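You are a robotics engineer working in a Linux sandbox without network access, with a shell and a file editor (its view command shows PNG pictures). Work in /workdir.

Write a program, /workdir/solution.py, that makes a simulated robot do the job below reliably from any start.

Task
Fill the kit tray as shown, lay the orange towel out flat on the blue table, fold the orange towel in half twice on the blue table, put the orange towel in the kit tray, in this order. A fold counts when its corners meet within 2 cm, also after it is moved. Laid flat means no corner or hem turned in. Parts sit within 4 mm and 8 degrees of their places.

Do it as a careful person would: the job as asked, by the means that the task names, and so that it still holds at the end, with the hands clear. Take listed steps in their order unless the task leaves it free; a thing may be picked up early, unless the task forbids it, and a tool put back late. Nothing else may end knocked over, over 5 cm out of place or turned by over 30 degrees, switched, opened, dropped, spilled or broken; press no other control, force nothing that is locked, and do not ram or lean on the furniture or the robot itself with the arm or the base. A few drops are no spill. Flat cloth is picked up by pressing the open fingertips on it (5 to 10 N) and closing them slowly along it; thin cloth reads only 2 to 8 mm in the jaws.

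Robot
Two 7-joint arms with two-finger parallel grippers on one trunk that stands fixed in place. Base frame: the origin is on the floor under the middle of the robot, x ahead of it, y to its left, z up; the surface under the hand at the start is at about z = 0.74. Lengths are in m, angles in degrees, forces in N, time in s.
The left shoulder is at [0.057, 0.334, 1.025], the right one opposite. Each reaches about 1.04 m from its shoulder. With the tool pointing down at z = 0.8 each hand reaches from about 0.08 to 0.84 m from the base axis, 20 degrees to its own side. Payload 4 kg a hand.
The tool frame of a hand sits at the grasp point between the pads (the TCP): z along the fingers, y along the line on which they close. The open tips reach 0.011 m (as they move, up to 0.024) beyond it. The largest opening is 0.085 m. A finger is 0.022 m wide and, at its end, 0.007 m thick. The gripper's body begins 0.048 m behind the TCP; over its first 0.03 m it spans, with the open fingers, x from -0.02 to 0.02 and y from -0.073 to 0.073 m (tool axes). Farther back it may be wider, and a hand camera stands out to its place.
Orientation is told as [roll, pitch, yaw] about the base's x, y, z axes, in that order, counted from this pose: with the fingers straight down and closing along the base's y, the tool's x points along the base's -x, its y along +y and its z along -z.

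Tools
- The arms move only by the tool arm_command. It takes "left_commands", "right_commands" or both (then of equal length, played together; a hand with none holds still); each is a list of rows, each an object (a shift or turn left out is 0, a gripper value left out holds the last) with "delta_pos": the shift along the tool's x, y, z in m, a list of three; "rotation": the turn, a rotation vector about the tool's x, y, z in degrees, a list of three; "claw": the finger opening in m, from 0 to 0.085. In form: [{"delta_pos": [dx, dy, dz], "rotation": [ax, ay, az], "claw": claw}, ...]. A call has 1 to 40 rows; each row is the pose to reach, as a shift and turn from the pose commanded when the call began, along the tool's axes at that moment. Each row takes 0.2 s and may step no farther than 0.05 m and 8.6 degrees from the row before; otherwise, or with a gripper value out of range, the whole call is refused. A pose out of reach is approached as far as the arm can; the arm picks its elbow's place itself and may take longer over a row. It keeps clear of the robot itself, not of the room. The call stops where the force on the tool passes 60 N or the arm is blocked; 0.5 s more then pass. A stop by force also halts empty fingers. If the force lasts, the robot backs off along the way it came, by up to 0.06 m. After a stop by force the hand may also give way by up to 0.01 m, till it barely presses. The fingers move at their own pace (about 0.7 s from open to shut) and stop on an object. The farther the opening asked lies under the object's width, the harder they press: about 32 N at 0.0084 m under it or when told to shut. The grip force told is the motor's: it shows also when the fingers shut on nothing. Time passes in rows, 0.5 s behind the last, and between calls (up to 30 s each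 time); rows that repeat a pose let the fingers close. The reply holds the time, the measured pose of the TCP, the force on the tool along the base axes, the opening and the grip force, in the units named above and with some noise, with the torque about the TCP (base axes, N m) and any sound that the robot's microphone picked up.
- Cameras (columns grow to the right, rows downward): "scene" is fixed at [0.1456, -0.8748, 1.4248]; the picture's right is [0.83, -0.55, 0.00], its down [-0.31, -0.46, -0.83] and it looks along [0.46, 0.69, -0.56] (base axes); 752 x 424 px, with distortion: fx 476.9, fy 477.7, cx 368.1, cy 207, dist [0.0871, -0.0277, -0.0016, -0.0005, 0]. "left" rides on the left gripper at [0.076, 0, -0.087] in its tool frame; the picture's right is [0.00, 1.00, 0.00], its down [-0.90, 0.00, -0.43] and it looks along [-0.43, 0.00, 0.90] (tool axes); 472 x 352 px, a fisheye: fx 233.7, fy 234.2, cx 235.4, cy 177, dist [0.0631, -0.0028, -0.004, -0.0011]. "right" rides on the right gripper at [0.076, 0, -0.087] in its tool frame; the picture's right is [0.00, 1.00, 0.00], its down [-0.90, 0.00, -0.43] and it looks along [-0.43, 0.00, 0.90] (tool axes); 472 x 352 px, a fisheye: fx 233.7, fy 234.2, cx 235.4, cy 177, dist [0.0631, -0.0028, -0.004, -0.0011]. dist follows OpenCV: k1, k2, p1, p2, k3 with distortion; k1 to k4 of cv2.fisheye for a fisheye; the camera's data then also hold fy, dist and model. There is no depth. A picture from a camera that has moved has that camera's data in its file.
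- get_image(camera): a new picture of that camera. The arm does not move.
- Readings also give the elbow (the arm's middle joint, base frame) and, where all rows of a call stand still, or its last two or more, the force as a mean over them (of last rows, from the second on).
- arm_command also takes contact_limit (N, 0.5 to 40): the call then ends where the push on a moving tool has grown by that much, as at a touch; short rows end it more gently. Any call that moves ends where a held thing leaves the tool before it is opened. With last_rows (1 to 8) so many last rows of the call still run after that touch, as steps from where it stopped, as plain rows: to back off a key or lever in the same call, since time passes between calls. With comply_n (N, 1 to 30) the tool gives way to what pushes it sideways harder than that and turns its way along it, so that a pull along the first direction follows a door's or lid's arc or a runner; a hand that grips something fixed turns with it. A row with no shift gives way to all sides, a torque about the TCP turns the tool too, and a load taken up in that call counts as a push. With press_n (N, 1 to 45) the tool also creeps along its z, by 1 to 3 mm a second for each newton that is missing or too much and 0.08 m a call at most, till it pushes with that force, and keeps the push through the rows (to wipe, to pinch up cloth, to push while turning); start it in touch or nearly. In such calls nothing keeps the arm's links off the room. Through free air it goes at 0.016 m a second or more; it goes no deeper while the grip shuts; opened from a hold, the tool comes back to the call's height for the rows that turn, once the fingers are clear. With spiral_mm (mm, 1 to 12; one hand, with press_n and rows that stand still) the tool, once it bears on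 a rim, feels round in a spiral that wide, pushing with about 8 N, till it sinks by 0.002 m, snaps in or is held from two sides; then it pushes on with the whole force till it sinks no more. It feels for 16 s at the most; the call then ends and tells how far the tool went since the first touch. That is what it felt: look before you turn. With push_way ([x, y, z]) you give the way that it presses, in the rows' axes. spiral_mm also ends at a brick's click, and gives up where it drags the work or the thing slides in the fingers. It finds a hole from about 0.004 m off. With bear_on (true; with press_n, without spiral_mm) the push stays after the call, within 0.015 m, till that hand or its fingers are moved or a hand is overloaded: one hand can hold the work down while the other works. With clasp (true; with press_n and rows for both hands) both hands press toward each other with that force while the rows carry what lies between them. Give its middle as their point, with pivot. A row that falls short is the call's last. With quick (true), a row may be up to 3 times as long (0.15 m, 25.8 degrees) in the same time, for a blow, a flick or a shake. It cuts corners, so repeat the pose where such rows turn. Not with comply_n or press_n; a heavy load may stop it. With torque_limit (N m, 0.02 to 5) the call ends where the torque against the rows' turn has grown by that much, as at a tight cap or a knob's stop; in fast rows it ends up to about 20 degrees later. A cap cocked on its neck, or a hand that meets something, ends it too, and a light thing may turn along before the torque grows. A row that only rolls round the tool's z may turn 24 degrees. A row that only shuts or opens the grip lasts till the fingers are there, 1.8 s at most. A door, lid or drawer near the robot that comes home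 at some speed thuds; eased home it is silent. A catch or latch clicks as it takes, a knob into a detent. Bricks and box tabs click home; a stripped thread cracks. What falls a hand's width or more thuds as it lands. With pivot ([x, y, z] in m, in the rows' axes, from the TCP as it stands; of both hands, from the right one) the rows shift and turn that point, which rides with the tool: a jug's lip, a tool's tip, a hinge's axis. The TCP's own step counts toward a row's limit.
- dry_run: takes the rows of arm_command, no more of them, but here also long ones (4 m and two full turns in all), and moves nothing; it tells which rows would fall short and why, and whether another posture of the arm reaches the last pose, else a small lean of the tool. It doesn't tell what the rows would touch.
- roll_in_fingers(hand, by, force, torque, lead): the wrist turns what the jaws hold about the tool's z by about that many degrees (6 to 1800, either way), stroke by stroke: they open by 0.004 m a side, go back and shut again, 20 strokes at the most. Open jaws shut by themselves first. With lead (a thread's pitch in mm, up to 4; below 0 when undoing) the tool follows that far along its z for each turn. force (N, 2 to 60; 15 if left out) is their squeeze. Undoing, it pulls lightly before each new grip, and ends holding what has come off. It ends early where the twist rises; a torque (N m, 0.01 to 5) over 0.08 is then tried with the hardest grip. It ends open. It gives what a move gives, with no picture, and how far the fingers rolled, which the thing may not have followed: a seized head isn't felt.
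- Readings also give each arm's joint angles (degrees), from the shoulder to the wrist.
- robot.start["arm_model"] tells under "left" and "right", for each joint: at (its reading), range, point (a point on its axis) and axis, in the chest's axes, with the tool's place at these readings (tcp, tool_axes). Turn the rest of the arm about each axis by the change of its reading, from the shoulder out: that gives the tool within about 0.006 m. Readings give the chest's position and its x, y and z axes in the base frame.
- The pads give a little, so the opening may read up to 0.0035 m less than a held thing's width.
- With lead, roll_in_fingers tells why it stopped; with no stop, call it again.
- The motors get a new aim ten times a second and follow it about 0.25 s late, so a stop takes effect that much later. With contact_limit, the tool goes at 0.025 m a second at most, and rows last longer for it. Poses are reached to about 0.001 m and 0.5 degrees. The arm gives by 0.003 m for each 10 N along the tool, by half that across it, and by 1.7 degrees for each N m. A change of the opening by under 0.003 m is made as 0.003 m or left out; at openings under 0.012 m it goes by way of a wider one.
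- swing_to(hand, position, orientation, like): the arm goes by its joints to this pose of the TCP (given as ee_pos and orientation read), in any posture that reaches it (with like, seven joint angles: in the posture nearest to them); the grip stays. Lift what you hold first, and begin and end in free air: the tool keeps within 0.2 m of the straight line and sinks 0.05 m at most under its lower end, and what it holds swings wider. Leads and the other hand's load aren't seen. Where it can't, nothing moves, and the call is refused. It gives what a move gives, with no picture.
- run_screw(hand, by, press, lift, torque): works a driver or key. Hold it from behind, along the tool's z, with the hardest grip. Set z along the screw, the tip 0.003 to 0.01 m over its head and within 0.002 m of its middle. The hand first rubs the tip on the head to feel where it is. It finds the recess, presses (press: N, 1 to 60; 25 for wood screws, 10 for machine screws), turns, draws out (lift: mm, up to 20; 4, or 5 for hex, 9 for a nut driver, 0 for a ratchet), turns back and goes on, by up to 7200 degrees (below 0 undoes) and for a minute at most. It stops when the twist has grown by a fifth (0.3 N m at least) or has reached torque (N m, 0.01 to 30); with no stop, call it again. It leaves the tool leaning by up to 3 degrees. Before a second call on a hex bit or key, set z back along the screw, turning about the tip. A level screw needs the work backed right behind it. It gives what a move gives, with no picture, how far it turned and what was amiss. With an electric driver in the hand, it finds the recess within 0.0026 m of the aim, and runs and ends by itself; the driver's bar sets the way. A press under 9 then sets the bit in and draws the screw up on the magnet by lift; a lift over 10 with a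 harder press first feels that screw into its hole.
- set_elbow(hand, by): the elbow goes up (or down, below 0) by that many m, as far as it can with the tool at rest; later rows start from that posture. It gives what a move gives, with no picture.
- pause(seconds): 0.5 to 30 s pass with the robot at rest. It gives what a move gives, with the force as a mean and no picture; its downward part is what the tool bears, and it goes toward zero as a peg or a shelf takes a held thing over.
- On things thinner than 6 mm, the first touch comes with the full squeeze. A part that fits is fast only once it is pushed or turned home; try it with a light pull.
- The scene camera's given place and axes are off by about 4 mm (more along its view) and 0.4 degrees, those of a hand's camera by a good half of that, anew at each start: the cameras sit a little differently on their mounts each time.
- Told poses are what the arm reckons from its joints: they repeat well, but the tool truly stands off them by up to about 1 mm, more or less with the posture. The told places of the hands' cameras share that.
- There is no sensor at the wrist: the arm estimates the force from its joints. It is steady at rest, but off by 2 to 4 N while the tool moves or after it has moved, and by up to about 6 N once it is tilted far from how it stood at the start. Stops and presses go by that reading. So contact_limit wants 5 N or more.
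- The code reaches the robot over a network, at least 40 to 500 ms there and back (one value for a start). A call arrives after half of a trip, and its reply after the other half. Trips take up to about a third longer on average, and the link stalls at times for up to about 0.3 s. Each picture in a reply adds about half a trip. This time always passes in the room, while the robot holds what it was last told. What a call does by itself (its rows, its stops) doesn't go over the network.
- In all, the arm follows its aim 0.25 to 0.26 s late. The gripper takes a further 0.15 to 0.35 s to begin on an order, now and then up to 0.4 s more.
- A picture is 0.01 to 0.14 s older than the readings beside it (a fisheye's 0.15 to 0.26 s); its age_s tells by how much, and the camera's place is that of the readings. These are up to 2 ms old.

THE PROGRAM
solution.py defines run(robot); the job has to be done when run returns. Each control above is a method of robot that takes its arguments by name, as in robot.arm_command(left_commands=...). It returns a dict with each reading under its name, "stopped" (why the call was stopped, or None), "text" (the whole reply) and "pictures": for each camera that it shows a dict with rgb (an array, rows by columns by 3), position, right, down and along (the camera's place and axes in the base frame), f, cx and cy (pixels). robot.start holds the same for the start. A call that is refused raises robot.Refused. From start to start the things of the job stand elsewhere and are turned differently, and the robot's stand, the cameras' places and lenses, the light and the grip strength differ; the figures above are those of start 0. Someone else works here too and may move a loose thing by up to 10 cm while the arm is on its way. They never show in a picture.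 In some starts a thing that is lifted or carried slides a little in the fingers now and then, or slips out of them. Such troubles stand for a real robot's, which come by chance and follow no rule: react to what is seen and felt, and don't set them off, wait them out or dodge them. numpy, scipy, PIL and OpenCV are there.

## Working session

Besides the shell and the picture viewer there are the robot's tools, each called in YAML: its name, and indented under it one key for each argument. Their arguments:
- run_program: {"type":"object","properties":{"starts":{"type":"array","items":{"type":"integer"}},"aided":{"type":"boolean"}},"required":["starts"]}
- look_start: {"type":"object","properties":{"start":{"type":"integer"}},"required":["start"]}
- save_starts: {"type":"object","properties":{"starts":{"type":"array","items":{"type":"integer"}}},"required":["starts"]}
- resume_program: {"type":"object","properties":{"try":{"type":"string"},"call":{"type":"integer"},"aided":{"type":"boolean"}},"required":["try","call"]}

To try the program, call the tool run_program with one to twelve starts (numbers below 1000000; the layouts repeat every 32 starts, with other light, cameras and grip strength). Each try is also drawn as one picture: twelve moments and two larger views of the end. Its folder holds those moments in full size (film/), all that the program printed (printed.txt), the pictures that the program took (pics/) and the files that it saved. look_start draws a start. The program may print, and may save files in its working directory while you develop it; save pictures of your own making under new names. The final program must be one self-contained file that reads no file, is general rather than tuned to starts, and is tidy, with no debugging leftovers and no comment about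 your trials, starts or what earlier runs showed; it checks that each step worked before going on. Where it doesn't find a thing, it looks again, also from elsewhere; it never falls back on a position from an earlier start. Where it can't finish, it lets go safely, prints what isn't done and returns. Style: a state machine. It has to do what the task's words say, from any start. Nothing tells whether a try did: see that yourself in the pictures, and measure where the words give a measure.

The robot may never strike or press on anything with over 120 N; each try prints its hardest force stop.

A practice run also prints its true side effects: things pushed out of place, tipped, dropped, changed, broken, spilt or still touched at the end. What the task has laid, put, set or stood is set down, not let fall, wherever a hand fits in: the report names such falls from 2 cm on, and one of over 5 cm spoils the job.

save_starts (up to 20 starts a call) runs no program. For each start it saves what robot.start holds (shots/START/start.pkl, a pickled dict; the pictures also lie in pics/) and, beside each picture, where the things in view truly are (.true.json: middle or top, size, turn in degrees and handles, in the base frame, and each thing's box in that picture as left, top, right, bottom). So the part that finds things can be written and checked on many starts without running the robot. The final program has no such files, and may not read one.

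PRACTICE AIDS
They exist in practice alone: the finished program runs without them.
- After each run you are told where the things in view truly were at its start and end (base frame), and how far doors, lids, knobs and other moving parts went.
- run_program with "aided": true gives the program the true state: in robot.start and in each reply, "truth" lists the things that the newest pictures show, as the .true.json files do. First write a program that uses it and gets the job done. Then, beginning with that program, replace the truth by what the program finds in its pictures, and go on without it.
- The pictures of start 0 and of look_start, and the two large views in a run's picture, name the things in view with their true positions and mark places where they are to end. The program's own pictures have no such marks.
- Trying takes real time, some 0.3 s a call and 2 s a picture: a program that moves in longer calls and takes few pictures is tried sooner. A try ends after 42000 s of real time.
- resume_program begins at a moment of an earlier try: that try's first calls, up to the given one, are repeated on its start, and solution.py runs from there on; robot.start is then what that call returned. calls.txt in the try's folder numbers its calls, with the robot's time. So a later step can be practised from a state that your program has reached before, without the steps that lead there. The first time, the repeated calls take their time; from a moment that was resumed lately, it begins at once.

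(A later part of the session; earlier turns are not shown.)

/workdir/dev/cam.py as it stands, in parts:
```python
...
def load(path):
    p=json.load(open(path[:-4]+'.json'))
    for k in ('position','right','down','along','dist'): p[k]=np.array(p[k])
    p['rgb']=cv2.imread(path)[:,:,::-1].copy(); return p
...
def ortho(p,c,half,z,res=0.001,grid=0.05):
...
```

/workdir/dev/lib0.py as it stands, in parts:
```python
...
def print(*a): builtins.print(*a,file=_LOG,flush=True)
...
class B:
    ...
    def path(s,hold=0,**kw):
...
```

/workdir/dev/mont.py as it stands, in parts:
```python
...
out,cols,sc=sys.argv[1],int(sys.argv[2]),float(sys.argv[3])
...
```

View /workdir/view/a.png

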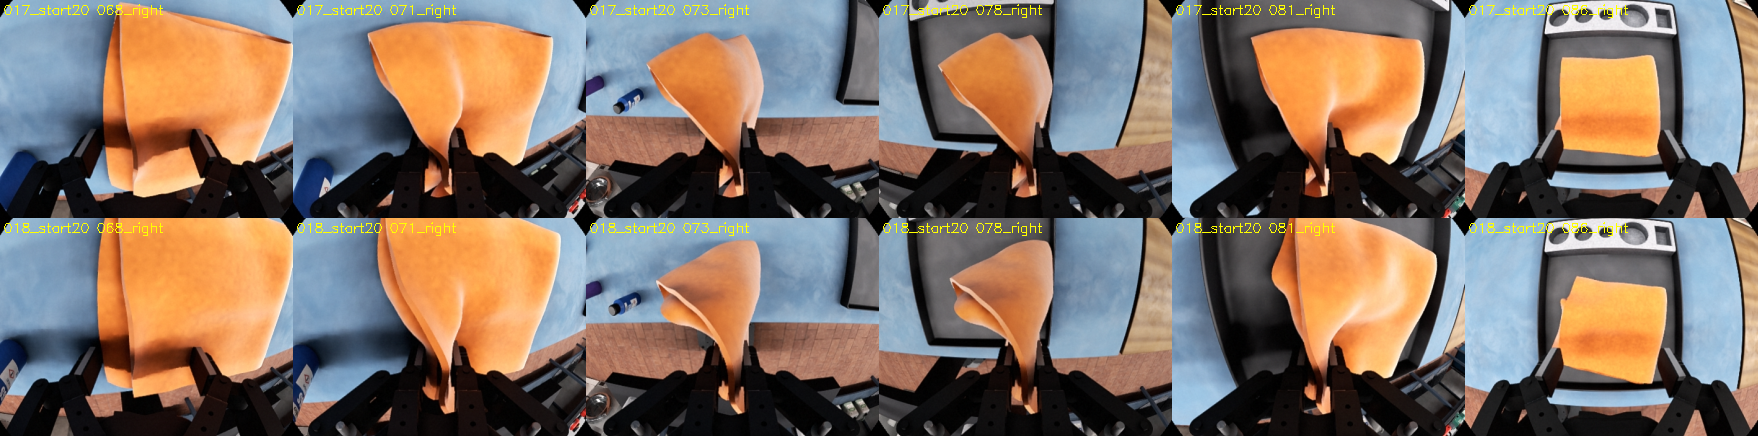

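```bash
cd /workdir; ls; ls dev runs; cat dev/lib0.py
```

```text
dev
pics
runs
shots
solution.py
start0
view
dev:
cam.py
e1.py
e10.py
e2.py
e3.py
e4.py
e5.py
e6.py
e7.py
e8.py
e9.py
fold.py
lib0.py
mont.py
spread.py

runs:
002_start1
004_start0
005_start10
006_start4
007_start22
008_start22
009_start13
009_start4
009_start5
010_start16
010_start20
010_start24
010_start26
010_start29
010_start31
010_start4
010_start5
011_start26
012_start20
012_start24
012_start26
013_start20
014_start20
015_start20
016_start20
017_start20
018_start20
import numpy as np, time, pickle, cv2
_LOG=open('log.txt','w')
import builtins
def print(*a): builtins.print(*a,file=_LOG,flush=True)
from scipy.spatial.transform import Rotation as Rot
R0=np.array([[-1.,0,0],[0,1,0],[0,0,-1]])
def rmat(rpy): return Rot.from_euler('xyz',rpy,degrees=True).as_matrix()@R0
def tip(w): return 0.011+np.sqrt(0.0575**2-(w/2-0.0055)**2)-0.044
class B:
    def __init__(s,robot):
        s.robot=robot; s.r=robot.start
        if 'left_ee_pos' not in s.r: s.r=robot.pause(seconds=0.5)
        s.truth=s.r.get('truth')
    def pose(s,h): return np.array(s.r[h+'_ee_pos']),rmat(s.r[h+'_orientation'])
    def move(s,step=0.04,rstep=7,hold=0,n=None,**kw):
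        tg={h:kw.pop(h) for h in ('left','right') if h in kw}
        D={};N=1
        for h,t in tg.items():
            p0,Ra=s.pose(h)
            p=p0 if t[0] is None else np.array(t[0]); Rb=Ra if t[1] is None else (rmat(t[1]) if np.ndim(t[1])==1 else t[1])
            d=Ra.T@(p-p0); rv=Rot.from_matrix(Ra.T@Rb).as_rotvec(degrees=True)
            D[h]=(d,rv,t[2] if len(t)>2 else None,s.r[h+'_width'])
            N=max(N,int(max(np.linalg.norm(d)/step,np.linalg.norm(rv)/rstep))+1)
        if n: N=max(N,n)
        N=min(N,40-hold)
        for h,(d,rv,c,w) in D.items():
            rows=[]
            for i in list(range(N))+[N-1]*hold:
                f=(i+1)/N
                row={'delta_pos':list(d*f),'rotation':list(rv*f)}
                if c is not None: row['claw']=float(np.clip(w+(c-w)*f,0,0.085)) if n else c
                rows.append(row)
            kw[h+'_commands']=rows
        t=time.time()
        s.r=s.robot.arm_command(**kw); s.truth=s.r.get('truth')
        for h in tg: s.show(h)
        return s.r
    def show(s,h):
        r=s.r
        ex=[l for l in r['text'].split('\n') if not l.startswith(('left_','right_','chest','time','left joints','right joints'))]
        print(r['time'],h[0],r[h+'_ee_pos'],r[h+'_orientation'],'F',r[h+'_contact_force'],'w',r[h+'_width'],r[h+'_grasp_force'],'q',[round(q) for q in r[h+'_joint angles']],r['stopped'] or '',ex or '')
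    def pic(s,c):
        r=s.robot.get_image(camera=c); s.truth=r.get('truth'); return r['pictures'][c]
    def thing(s,n):
        return next((t for t in s.truth if t['name']==n),None)
    def towel(s):
        t=s.thing('orange towel'); print('towel',t['own_corners'],t['lies_open'],t['top_z'],{k:v for k,v in t.items() if k not in('own_corners','lies_open','top_z','corners','name')}); return np.array(t['own_corners'])
    def path(s,hold=0,**kw):
        # kw left/right: list of (pos,rpy[,claw]) rows, equal length
        tg={h:kw.pop(h) for h in ('left','right') if h in kw}
        for h,L in tg.items():
            p0,Ra=s.pose(h); rows=[]
            for t in L+[L[-1]]*hold:
                Rb=rmat(t[1]) if np.ndim(t[1])==1 else t[1]
                row={'delta_pos':list(Ra.T@(np.array(t[0])-p0)),'rotation':list(Rot.from_matrix(Ra.T@Rb).as_rotvec(degrees=True))}
                if len(t)>2: row['claw']=t[2]
                rows.append(row)
            kw[h+'_commands']=rows
        s.r=s.robot.arm_command(**kw); s.truth=s.r.get('truth')
        for h in tg: s.show(h)
def u(a): return np.array([np.cos(np.radians(a)),np.sin(np.radians(a)),0])
def at(p,head,tilt,w=0.0,roll=0):
    # pose whose fingertip middle is at p; head = camera side azimuth; tilt>0 fingers point to head
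    R=rmat([0,tilt,head+180])
    if roll: R=Rot.from_rotvec(u(head)*np.radians(roll)).as_matrix()@R
    return (np.array(p,float)-R[:,2]*tip(w),R)
```

```bash
cd /workdir; cat dev/spread.py dev/fold.py dev/e8.py dev/e10.py dev/cam.py dev/mont.py; cat /tmp/all.txt | head -60
```

```text
def spread(robot):
    b=B(robot)
    c=b.towel(); T=b.thing('blue table')['top']; edge=T[0]-0.364; y0=T[1]-0.209+0.175+0.025
    for h,s in (('left',1),('right',-1)):
        b.r=robot.swing_to(hand=h,position=[0.55,0.25*s,1.0],orientation=[0,20,180],like=[0,15,0,95,0,50,0]); b.show(h)
    ch=c[3]-c[2]; a=np.degrees(np.arctan2(ch[1],ch[0]))-90
    aL,aR=a-28,a+33
    pL=c[3]+0.018*u(aL-90)+0.022*u(aL); pR=c[2]+0.018*u(aR+90)+0.018*u(aR)
    W=0.05; tl=12
    pL[2]=pR[2]=0.83
    b.move(left=at(pL,aL,tl,W)+(W,),right=at(pR,aR,tl,W)+(W,))
    pL[2]=pR[2]=0.749
    b.move(left=at(pL,aL,tl,W),right=at(pR,aR,tl,W),step=0.02)
    b.move(left=(None,None,0.0),right=(None,None,0.0),press_n=7,n=3,hold=1)
    b.towel()
    pL[2]=pR[2]=0.85
    b.move(left=at(pL,aL,tl),right=at(pR,aR,tl),step=0.03)
    d=0.125
    two=lambda x,z,t,**k:b.move(left=at([x,y0+d,z],0,t),right=at([x,y0-d,z],0,t),**k)
    two(0.65,1.13,45,step=0.04)
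    two(edge+0.41,1.12,55,step=0.03)
    d=0.17
    two(edge+0.41,1.12,55,contact_limit=5,step=0.004)
    d=(b.pose('left')[0][1]-b.pose('right')[0][1])/2-0.006
    b.towel();b.pic('scene')
    two(edge+0.08,0.80,5,step=0.025)
    b.towel()
    two(edge+0.065,0.752,0,step=0.025)
    b.towel()
    b.move(left=(None,None,0.05),right=(None,None,0.05))
    d+=0.01
    two(edge+0.065,0.82,0,step=0.025)
    b.move(left=([0.52,0.35,0.98],[0,20,180]),right=([edge+0.1,y0,0.98],[0,25,180],0.085))
    b.towel();b.pic('right')
    return b
H=('left','right')
def az(v): return np.degrees(np.arctan2(v[1],v[0]))
def fold1(b,peak=0.12,s=0.04,W=0.05,zend=0.756):
    c=b.towel(); f=az(c[0]+c[1]-c[2]-c[3])
    G={'left':(c[0],c[3],1),'right':(c[1],c[2],-1)}; A={};Bp={}
    for h,(a,e,sg) in G.items():
        A[h]=a-(s-W/2)*u(f+45*sg); Bp[h]=e+(s-0.006)*u(f-45*sg)
    def z(p,v): return np.array([p[0],p[1],v])
    tl=22
    b.move(**{h:at(z(A[h],0.82),f-45*G[h][2],tl,W)+(W,) for h in H})
    b.move(**{h:at(z(A[h]+0.005*u(f-45*G[h][2]),0.75),f-45*G[h][2],tl,W) for h in H},step=0.025)
    b.move(left=(None,None,0.0),right=(None,None,0.0),press_n=6,n=3,hold=1)
    b.towel()
    rows={h:[] for h in H}; N=22
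    for h in H:
        sg=G[h][2]
        for i in range(1,N+1):
            t=i/N; k=(1-np.cos(np.pi*t))/2*0.5+0.5*t
            p=A[h]+(Bp[h]-A[h])*k; lat=(Bp[h]-A[h])@u(f+90); p=p+u(f+90)*lat*(min(1,3*t)-k)
            p[2]=0.747+(zend-0.747)*t+peak*np.sin(np.pi*t)
            rows[h].append(at(p,f-45*sg-90*sg*t,tl*(1-t)))
    b.path(**{h:rows[h][:N//2] for h in H}); b.towel(); b.pic('scene')
    b.path(**{h:rows[h][N//2:] for h in H}); b.towel(); b.pic('left');b.pic('right')
    b.move(**{h:(None,None,0.06) for h in H}); b.towel()
    b.move(**{h:at(z(Bp[h]-0.02*u(f-45*G[h][2]),0.83),f-135*G[h][2],0) for h in H},step=0.02)
    m=c.mean(0)
    b.move(left=([0.5,0.35,0.98],[0,20,180]),right=([m[0]-0.13,m[1],0.92],[0,25,180],0.085))
    c=b.towel();b.pic('right')
    print('RES fold1',np.round((c[0]-c[3])*1000),np.round((c[1]-c[2])*1000))
def fold2(b,s=0.04,W=0.055,press=8,peak=0.11,zend=0.765,off=0.08):
    c=b.towel(); g=az(c[3]-c[2]); f=g-90; h='right'
    a=(c[1]+c[2])/2+off*u(f)+(s-W/2)*u(g); e=(c[0]+c[3])/2+off*u(f)-(s-0.006)*u(g)
    def z(p,v): return np.array([p[0],p[1],v])
    b.move(left=([0.4,0.5,0.98],[0,20,180]),right=at(z(a,0.8),f,0,W)+(W,))
    b.move(right=at(z(a,0.75),f,0,W),step=0.025)
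    b.move(right=(None,None,0.0),press_n=press,n=3,hold=1); b.pic(h)
    rows=[];N=20
    for i in range(1,N+1):
        t=i/N; k=(1-np.cos(np.pi*t))/2*0.5+0.5*t
        p=a+(e-a)*k; p[2]=0.747+(zend-0.747)*t+peak*np.sin(np.pi*t); rows.append(at(p,f,0))
    b.path(right=rows[:N//2]); b.towel(); b.pic(h)
    b.path(right=rows[N//2:]); b.towel(); b.pic(h)
    b.move(right=(None,None,0.07)); b.towel()
    b.move(right=at(z(e+0.02*u(g),0.84),f,0),step=0.02)
    b.move(right=(z(e-0.06*u(g)-0.04*u(f),0.88),[0,25,180],0.085))
    c=b.towel();b.pic('right')
    print('RES fold2',np.round((c[:3]-c[3])*1000).tolist())
def gp(p,head,roll,tilt,w):
    # p: middle between pad tips; lifted so that lowest edge is at p.z
    q=np.array(p,float); q[2]+=abs(np.sin(np.radians(roll)))*(w/2+0.007)+abs(np.sin(np.radians(tilt)))*0.011
    return at(q,head,tilt,w,roll=roll)
def run(robot):
    b=B(robot); b.pic('scene'); c=b.towel()
    H=list(V); W=0.055; gap=0.007; RO=9
    if 'left' not in H: b.move(left=([0.4,0.5,0.98],[0,20,180]))
    z=lambda p,v:np.array([p[0],p[1],v])
    A={h:c[2]+[V[h][0],W/2-gap,0] for h in H}; E={h:c[3]+[V[h][0],-SHORT,0] for h in H}
    b.move(right=gp(z(A['right'],0.8),0,RO,V['right'][1],W)+(W,))
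    b.move(**{h:gp(z(A[h],0.8),0,RO,V[h][1],W)+(W,) for h in H})
    b.move(**{h:gp(z(A[h],0.743),0,RO,V[h][1],W) for h in H},step=0.02)
    b.move(**{h:(None,None) for h in H},press_n=10,n=4)
    b.move(**{h:gp(z(A[h],0.74),0,RO,V[h][1],0)+(0.0,) for h in H},press_n=10,n=6,hold=1)
    b.pic('right'); b.towel()
    rows={h:[] for h in H};N=20
    for h in H:
        for i in range(1,N+1):
            t=i/N; k=(1-np.cos(np.pi*t))/2*0.5+0.5*t
            p=A[h]+(E[h]-A[h])*k; p[2]=0.747+(ZEND-0.747)*t+PEAK*np.sin(np.pi*t); rows[h].append(gp(p,0,RO+(REND-RO)*t,V[h][1],0))
    b.path(**{h:rows[h][:N//2] for h in H}); b.towel(); b.pic('right'); b.pic('scene')
    b.path(**{h:rows[h][N//2:] for h in H}); b.towel(); b.pic('right')
    b.move(**{h:(None,None,0.07) for h in H}); b.towel()
    b.move(**{h:(b.pose(h)[0]+[0,0.04,0.07],None) for h in H},step=0.02)
    b.move(left=([0.4,0.5,0.98],[0,20,180]))
    b.move(right=(c[3]+[0.03,-0.08,0.14],[0,25,180],0.085))
    c=b.towel();b.pic('right')
    print('RES fold2',np.round((c[:3]-c[3])*1000).tolist())
def gp(p,head,roll,tilt,w):
    q=np.array(p,float); q[2]+=abs(np.sin(np.radians(roll)))*(w/2+0.007)+abs(np.sin(np.radians(tilt)))*0.011
    return at(q,head,tilt,w,roll=roll)
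def run(robot):
    b=B(robot); b.pic('scene'); c=b.towel()
    z=lambda p,v:np.array([p[0],p[1],v])
    A=np.array([0.439+XO,0.080-W/2,0]); E=np.array([0.595-0.085+XO,-0.445+0.05,0])
    b.move(right=gp(z(A,0.8),0,RO,0,W)+(W,))
    b.move(right=gp(z(A,0.745),0,RO,0,W),step=0.02)
    b.move(right=(None,None),press_n=8,n=4); b.pic('right')
    b.move(right=gp(z(A,0.74),0,RO-6,0,0)+(0.0,),press_n=8,n=8,hold=1)
    b.pic('right'); b.towel()
    b.move(right=gp(z(A+[0,-0.1,0],0.93),0,0,0,0),step=0.02); b.pic('right'); b.pic('scene'); b.towel()
    b.move(right=gp(z(E+[0,-0.14,0],0.93),0,0,0,0),step=0.02,hold=3);  b.towel()
    b.move(right=gp(z(E+[0,-0.13,0],0.885),0,0,0,0),step=0.015);b.pic('right');b.pic('scene')
    b.move(right=gp(z(E,0.752),0,RO-6,0,0),step=0.015); b.pic('right'); b.towel()
    b.move(right=(None,None,0.075)); b.towel()
    b.move(right=(b.pose('right')[0]+[0,0,0.08],None),step=0.02)
    b.move(right=([0.55,-0.445,0.89],[0,25,180],0.085))
    c=b.towel();b.pic('right')
    print('RES',np.round((c[:3]-c[3])*1000).tolist())
import numpy as np, json, cv2
def load(path):
    p=json.load(open(path[:-4]+'.json'))
    for k in ('position','right','down','along','dist'): p[k]=np.array(p[k])
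    p['rgb']=cv2.imread(path)[:,:,::-1].copy(); return p
def project(p,X):
    d=np.asarray(X)-p['position']; x=d@p['right'];y=d@p['down'];z=d@p['along'];k=p['dist']
    if p['model']=='fisheye':
        r=np.hypot(x,y)+1e-12; t=np.arctan2(r,z); t2=t*t
        s=t*(1+t2*(k[0]+t2*(k[1]+t2*(k[2]+t2*k[3]))))/r; a,b=x*s,y*s
    else:
        x=x/z;y=y/z;r2=x*x+y*y;s=1+r2*(k[0]+r2*(k[1]+r2*k[4]))
        a=x*s+2*k[2]*x*y+k[3]*(r2+2*x*x); b=y*s+k[2]*(r2+2*y*y)+2*k[3]*x*y
    return np.stack([p['f']*a+p['cx'],p['fy']*b+p['cy']],-1)
def ortho(p,c,half,z,res=0.001,grid=0.05):
    n=int(round(2*half/res)); i=np.arange(n)
    X,Y=np.meshgrid(c[0]+half-(i+.5)*res,c[1]+half-(i+.5)*res,indexing='ij')
    uv=project(p,np.stack([X,Y,np.full_like(X,z)],-1)).astype(np.float32)
    im=cv2.remap(p['rgb'][:,:,::-1].copy(),uv[...,0],uv[...,1],cv2.INTER_CUBIC)
    f=lambda q:(int(round((c[1]+half-q[1])/res-.5)),int(round((c[0]+half-q[0])/res-.5)))
    if grid:
        for x in np.arange(np.ceil((c[0]-half)/grid)*grid,c[0]+half,grid):
            cv2.putText(im,'%.2f'%x,(0,f((x,0))[1]+4),0,0.35,(0,0,255),1)
            for y in np.arange(np.ceil((c[1]-half)/grid)*grid,c[1]+half,grid):
                cv2.drawMarker(im,f((x,y)),(0,0,0),0,5); cv2.putText(im,'%.2f'%y,(f((0,y))[0]-12,n-3),0,0.35,(0,0,255),1)
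    return im,f
import sys,cv2,numpy as np
# usage: mont.py out cols scale files...
out,cols,sc=sys.argv[1],int(sys.argv[2]),float(sys.argv[3])
ims=[]
for f in sys.argv[4:]:
    im=cv2.imread(f); im=cv2.resize(im,None,fx=sc,fy=sc,interpolation=cv2.INTER_CUBIC if sc>1 else cv2.INTER_AREA)
    parts=f.split('/')
    cv2.putText(im,(parts[1]+' ' if len(parts)>2 else '')+parts[-1][:-4],(3,14),0,0.45,(0,255,255),1); ims.append(im)
H=max(i.shape[0] for i in ims);W=max(i.shape[1] for i in ims)
ims=[np.pad(i,((0,H-i.shape[0]),(0,W-i.shape[1]),(0,0))) for i in ims]
while len(ims)%cols: ims.append(np.zeros_like(ims[0]))
cv2.imwrite(out,np.vstack([np.hstack(ims[i:i+cols]) for i in range(0,len(ims),cols)]))
== 0 cam [ 0.1456 -0.8748  1.4248] [ 0.4606  0.6913 -0.5567] 476.9 (424, 752, 3) L [0.534, 0.3289, 0.9981] R [0.4437, -0.121, 1.043] [0.0002, -0.0, 1.0248] 233.7 (352, 472, 3) fisheye
    gloss bottle [0.771, 0.319, 0.798] [0.038, 0.038, 0.117] 16.0 0  
    rain repellent bottle [0.522, 0.451, 0.783] [0.032, 0.032, 0.086] 104.0 0  
    scent vial [0.456, -0.041, 0.773] [0.022, 0.022, 0.066] 102.0 0  
    wax pot [0.582, 0.357, 0.764] [0.052, 0.052, 0.048] 113.0 0  
    applicator block [0.687, 0.208, 0.766] [0.028, 0.042, 0.052] -104.0 0  
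    orange towel [0.661, 0.061, 0.76] None None  0.36 0.816
    blue table_top [0.744, -0.11, 0.74] [1.28, 0.728] -90.0   
    kit tray_top [0.545, -0.445, 0.744] [0.242, 0.24] -90.0   
== 1 cam [ 0.2141 -0.4346  1.9002] [ 0.3523  0.2576 -0.8997] 557.7 (424, 752, 3) L [0.4371, 0.1421, 1.0857] R [0.4885, -0.2391, 1.0365] [-0.0, -0.0, 1.0248] 233.7 (352, 472, 3) fisheye
    gloss bottle [0.679, 0.176, 0.798] [0.038, 0.038, 0.117] -85.0 0  
    rain repellent bottle [0.47, 0.203, 0.783] [0.032, 0.032, 0.086] 141.0 0  
    scent vial [0.654, 0.234, 0.773] [0.022, 0.022, 0.066] 0.0 0  
    wax pot [0.427, 0.044, 0.764] [0.052, 0.052, 0.048] -146.0 0  
    applicator block [0.468, 0.277, 0.766] [0.028, 0.042, 0.052] 45.0 0  
    orange towel [0.589, 0.009, 0.759] None None  0.37 0.818
    blue table_top [0.744, -0.16, 0.74] [1.28, 0.728] -90.0   
    kit tray_top [0.545, -0.495, 0.744] [0.242, 0.24] -90.0   
    kit tray [0.58, -0.495, 0.756] [0.252, 0.32, 0.032] -90.0 0  
== 2 cam [ 0.6669 -0.2403  1.6532] [-0.0904  0.6625 -0.7436] 483.8 (424, 752, 3) L [0.2076, 0.7818, 1.01] R [0.3687, 0.0731, 0.9752] [0.0001, 0.0003, 1.025] 233.7 (352, 472, 3) fisheye
    gloss bottle [0.215, 0.9, 0.798] [0.038, 0.038, 0.117] 161.0 0  
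    rain repellent bottle [0.469, 0.489, 0.783] [0.032, 0.032, 0.086] -78.0 0  
    scent vial [0.322, 0.701, 0.773] [0.022, 0.022, 0.066] 36.0 0  
    wax pot [0.195, 0.57, 0.764] [0.052, 0.052, 0.048] -96.0 0  
    applicator block [0.245, 0.761, 0.766] [0.028, 0.042, 0.052] 176.0 0  
    orange towel [0.495, 0.636, 0.76] None None  0.34 0.815
    blue table_top [0.674, 0.59, 0.74] [1.28, 0.728] -45.0   
    kit tray_top [0.771, 0.212, 0.744] [0.242, 0.24] -45.0   
== 3 cam [ 0.0514 -1.0515  1.7943] [ 0.3848  0.6317 -0.6729] 573.3 (424, 752, 3) L [0.4845, 0.2454, 1.05] R [0.4307, -0.1587, 1.062] [0.0002, 0.0, 1.0248] 233.7 (352, 472, 3) fisheye
    gloss bottle [0.447, 0.126, 0.798] [0.038, 0.038, 0.117] 71.0 0  
    rain repellent bottle [0.419, 0.006, 0.783] [0.032, 0.032, 0.086] 79.0 0  
    scent vial [0.717, 0.179, 0.773] [0.022, 0.022, 0.066] -66.0 0  
    wax pot [0.499, 0.312, 0.764] [0.052, 0.052, 0.048] 93.0 0  
    applicator block [0.456, 0.218, 0.766] [0.028, 0.042, 0.052] -31.0 0  
    orange towel [0.59, 0.073, 0.76] None None  0.35 0.815
    blue table_top [0.744, -0.11, 0.74] [1.28, 0.728] -90.0   
    kit tray_top [0.545, -0.445, 0.744] [0.242, 0.24] -90.0   
== 4 cam [0.2658 0.6254 1.7265] [ 0.3307 -0.5338 -0.7782] 422.4 (424, 752, 3) L [0.4546, 0.2978, 1.0673] R [0.5293, -0.1231, 1.0201] [0.0, 0.0, 1.0246] 233.7 (352, 472, 3) fisheye
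    gloss bottle [0.597, 0.397, 0.798] [0.038, 0.038, 0.117] 3.0 0  
    rain repellent bottle [0.498, 0.238, 0.783] [0.032, 0.032, 0.086] 148.0 0  
    scent vial [0.601, 0.303, 0.773] [0.022, 0.022, 0.066] 68.0 0  
    wax pot [0.727, 0.473, 0.764] [0.052, 0.052, 0.048] 43.0 0  
    applicator block [0.527, 0.39, 0.766] [0.028, 0.042, 0.052] 10.0 0  
    orange towel [0.73, 0.123, 0.76] None None  0.34 0.816
    blue table_top [0.794, -0.06, 0.74] [1.28, 0.728] -90.0   
    kit tray_top [0.595, -0.395, 0.744] [0.242, 0.24] -90.0   
    kit tray [0.63, -0.395, 0.756] [0.252, 0.32, 0.032] -90.0 0  
== 5 cam [ 0.4487 -0.9242  1.4616] [ 0.2118  0.7825 -0.5855] 484.6 (424, 752, 3) L [0.5447, 0.3854, 1.0285] R [0.4466, -0.1096, 1.0914] [-0.0001, -0.0, 1.0249] 233.7 (352, 472, 3) fisheye
    gloss bottle [0.48, 0.34, 0.798] [0.038, 0.038, 0.117] 25.0 0  
    rain repellent bottle [0.743, 0.313, 0.783] [0.032, 0.032, 0.086] 75.0 0  
    scent vial [0.49, 0.25, 0.773] [0.022, 0.022, 0.066] -20.0 0  
    wax pot [0.689, 0.423, 0.764] [0.052, 0.052, 0.048] -15.0 0  
    applicator block [0.74, 0.513, 0.766] [0.028, 0.042, 0.052] 105.0 0  
    orange towel [0.692, 0.166, 0.76] None None  0.35 0.813
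    blue table_top [0.794, -0.01, 0.74] [1.28, 0.728] -90.0   
    kit tray_top [0.595, -0.345, 0.744] [0.242, 0.24] -90.0   
== 6 cam [ 0.0716 -1.314   1.6034] [ 0.4041  0.758  -0.512 ] 573.3 (424, 752, 3) L [0.4926, 0.2296, 1.0364] R [0.4362, -0.1465, 1.0745] [0.0001, 0.0, 1.0248] 233.7 (352, 472, 3) fisheye
    gloss bottle [0.622, 0.216, 0.798] [0.038, 0.038, 0.117] -87.0 0  
    rain repellent bottle [0.456, 0.188, 0.783] [0.032, 0.032, 0.086] 14.0 0  
    scent vial [0.698, 0.316, 0.773] [0.022, 0.022, 0.066] -123.0 0  
```

View /workdir/start0/pics/000_scene.png

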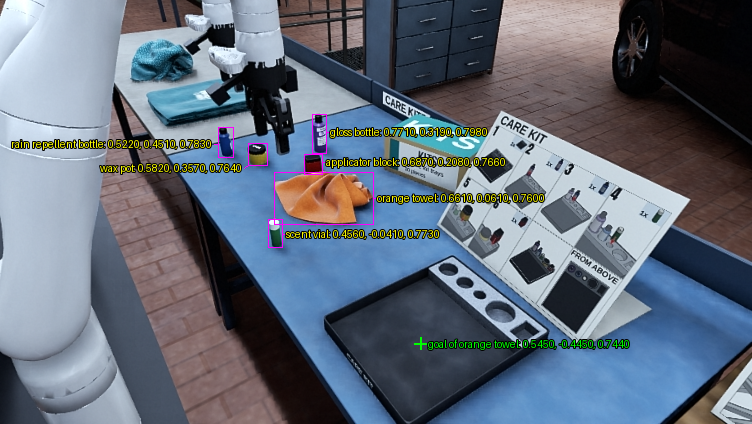

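```bash
cd /workdir; ls runs/004_start0/pics runs/005_start10/pics | grep png; python3 dev/mont.py view/a.png 2 1.5 runs/004_start0/pics/009_right.png runs/005_start10/pics/005_right.png runs/005_start10/pics/009_right.png runs/005_start10/pics/012_right.png; cat shots/1/pics/000_scene.true.json | python3 -c "
import json,sys
d=json.load(sys.stdin)
for t in (d if isinstance(d,list) else d['things']): print(t)"
```

```text
000_left.png
000_right.png
000_scene.png
002_right.png
004_right.png
007_right.png
009_right.png
010_scene.png
000_left.png
000_right.png
000_scene.png
004_left.png
005_right.png
006_scene.png
008_left.png
009_right.png
011_left.png
012_right.png
013_scene.png
015_left.png
016_right.png
017_scene.png
{'name': 'gloss bottle', 'centre': [0.679, 0.176, 0.798], 'size': [0.038, 0.038, 0.117], 'yaw': -85.0, 'tilt': 0, 'foot_top_z': [0.74, 0.857], 'box': [268, 113, 290, 151]}
{'name': 'rain repellent bottle', 'centre': [0.47, 0.203, 0.783], 'size': [0.032, 0.032, 0.086], 'yaw': 141.0, 'tilt': 0, 'foot_top_z': [0.74, 0.826], 'box': [200, 180, 222, 208]}
{'name': 'scent vial', 'centre': [0.654, 0.234, 0.773], 'size': [0.022, 0.022, 0.066], 'yaw': 0.0, 'tilt': 0, 'foot_top_z': [0.74, 0.806], 'box': [248, 122, 262, 144]}
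{'name': 'wax pot', 'centre': [0.427, 0.044, 0.764], 'size': [0.052, 0.052, 0.048], 'yaw': -146.0, 'tilt': 0, 'foot_top_z': [0.74, 0.788], 'box': [239, 234, 267, 263]}
{'name': 'applicator block', 'centre': [0.468, 0.277, 0.766], 'size': [0.028, 0.042, 0.052], 'yaw': 45.0, 'tilt': 0, 'foot_top_z': [0.74, 0.792], 'box': [175, 169, 200, 192]}
{'name': 'orange towel', 'centre': [0.589, 0.009, 0.759], 'corners': [[0.687, 0.034, 0.745], [0.501, 0.169, 0.743], [0.457, 0.003, 0.743], [0.561, -0.133, 0.752]], 'top_z': 0.818, 'own_corners': [[0.638, 0.081, 0.744], [0.676, -0.061, 0.744], [0.561, -0.133, 0.752], [0.501, 0.169, 0.743]], 'lies_open': 0.37, 'box': [235, 168, 349, 258]}
{'name': 'blue table', 'top': [0.744, -0.16, 0.74], 'size': [1.28, 0.728], 'yaw': -90.0}
{'name': 'kit tray', 'top': [0.545, -0.495, 0.744], 'size': [0.242, 0.24], 'yaw': -90.0}
{'name': 'kit tray', 'centre': [0.58, -0.495, 0.756], 'size': [0.252, 0.32, 0.032], 'yaw': -90.0, 'tilt': 0, 'foot_top_z': [0.74, 0.772], 'box': [409, 244, 600, 427]}
```

View /workdir/view/a.png

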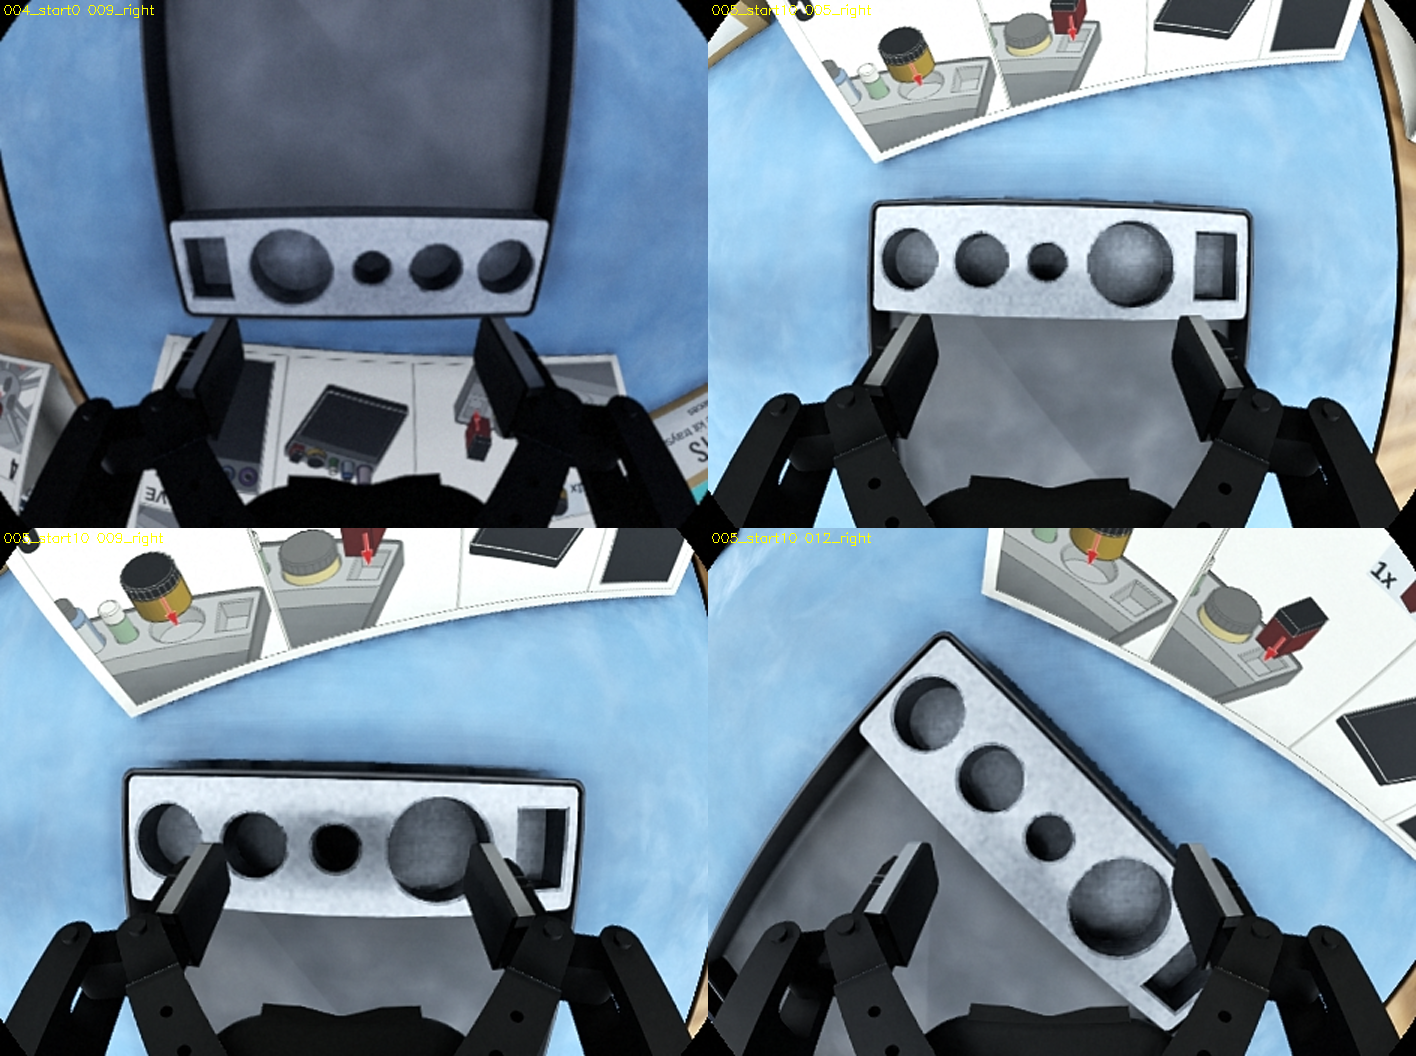

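```bash
cd /workdir; cat > /tmp/p.py <<'E'
import sys; sys.path.insert(0,'dev')
from cam import *
from scipy import ndimage as ni
for f,c in (('runs/005_start10/pics/005_right.png',None),('runs/005_start10/pics/009_right.png',None),('runs/005_start10/pics/012_right.png',None),('runs/004_start0/pics/009_right.png',None)):
    p=load(f); s=10 if '10' in f.split('/')[1] else 0
    tr=[t for t in json.load(open(f'shots/{s}/pics/000_scene.true.json')) if t['name']=='kit tray' and 'top' in t][0]['top']
    print(f,tr,p['position'])
    for z in (0.764,0.768,0.772):
        c=np.array([tr[0]+0.155,tr[1]]); res=0.0005;half=0.14
        im,_=ortho(p,c,half,z,res,0)
        g=im.min(2).astype(float)
        m=g>140
        lab,n=ni.label(m); i=lab[int(half/res)+45,int(half/res)-20]
        ins=lab==i; holes=ni.binary_fill_holes(ins)&~ins
        l2,n2=ni.label(holes); out=[]
        for k in range(1,n2+1):
            a=(l2==k).sum()
            if a<500: continue
            r,cc=np.nonzero(l2==k)
            out.append((round((half-(cc.mean()+.5)*res)*1000,1),round((0.155+half-(r.mean()+.5)*res)*1000,1),round(np.sqrt(a/np.pi)*2*res*1000,1),np.ptp(r)/2+.5,np.ptp(cc)/2+.5))
        r,cc=np.nonzero(ins)
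        print(z,[tuple(map(float,o)) for o in sorted(out,reverse=True)],np.ptp(r)/2,np.ptp(cc)/2)
        if z==0.768: cv2.imwrite('/tmp/o_%s.png'%f[-13:-4].replace('/','')+str(s)+'.png',im[170:390])
E
python3 /tmp/p.py; python3 dev/mont.py view/a.png 2 1.2 /tmp/o_*png; grep -n "==\|table_top" /tmp/all.txt | grep table_top | awk '{print $4,$5,$6,$9}' | tr '\n' ';'
```

```text
[0.744, -0.11, 0.74] -90.0;[0.744, -0.16, 0.74] -90.0;[0.674, 0.59, 0.74] -45.0;[0.744, -0.11, 0.74] -90.0;[0.794, -0.06, 0.74] -90.0;[0.794, -0.01, 0.74] -90.0;[0.794, -0.16, 0.74] -90.0;[0.744, -0.01, 0.74] -90.0;[0.744, -0.11, 0.74] -90.0;[0.744, -0.11, 0.74] -90.0;[0.744, -0.06, 0.74] -90.0;[0.794, -0.06, 0.74] -90.0;[0.844, -0.11, 0.74] -90.0;[0.844, -0.01, 0.74] -90.0;[0.744, -0.11, 0.74] -90.0;[0.794, -0.06, 0.74] -90.0;[0.794, -0.01, 0.74] -90.0;[0.794, -0.16, 0.74] -90.0;[0.744, -0.21, 0.74] -90.0;[0.744, -0.01, 0.74] -90.0;[0.794, -0.11, 0.74] -90.0;[0.744, 0.04, 0.74] -90.0;[0.744, -0.06, 0.74] -90.0;[0.744, -0.11, 0.74] -90.0;[0.744, -0.11, 0.74] -90.0;[0.744, -0.16, 0.74] -90.0;[0.844, -0.11, 0.74] -90.0;[0.794, -0.06, 0.74] -90.0;[0.744, -0.11, 0.74] -90.0;[0.744, -0.16, 0.74] -90.0;[0.794, -0.06, 0.74] -90.0;[0.744, -0.16, 0.74] -90.0;Traceback (most recent call last):
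  File "/tmp/p.py", line 6, in <module>
    tr=[t for t in json.load(open(f'shots/{s}/pics/000_scene.true.json')) if t['name']=='kit tray' and 'top' in t][0]['top']
                                                                             ~^^^^^^^^
TypeError: string indices must be integers, not 'str'
[ WARN:0@0.011] global loadsave.cpp:275 findDecoder imread_('/tmp/o_*png'): can't open/read file: check file path/integrity
Traceback (most recent call last):
  File "/workdir/dev/mont.py", line 6, in <module>
    im=cv2.imread(f); im=cv2.resize(im,None,fx=sc,fy=sc,interpolation=cv2.INTER_CUBIC if sc>1 else cv2.INTER_AREA)
                         ~~~~~~~~~~^^^^^^^^^^^^^^^^^^^^^^^^^^^^^^^^^^^^^^^^^^^^^^^^^^^^^^^^^^^^^^^^^^^^^^^^^^^^^^^
cv2.error: OpenCV(4.12.0) /io/opencv/modules/imgproc/src/resize.cpp:4208: error: (-215:Assertion failed) !ssize.empty() in function 'resize'
```

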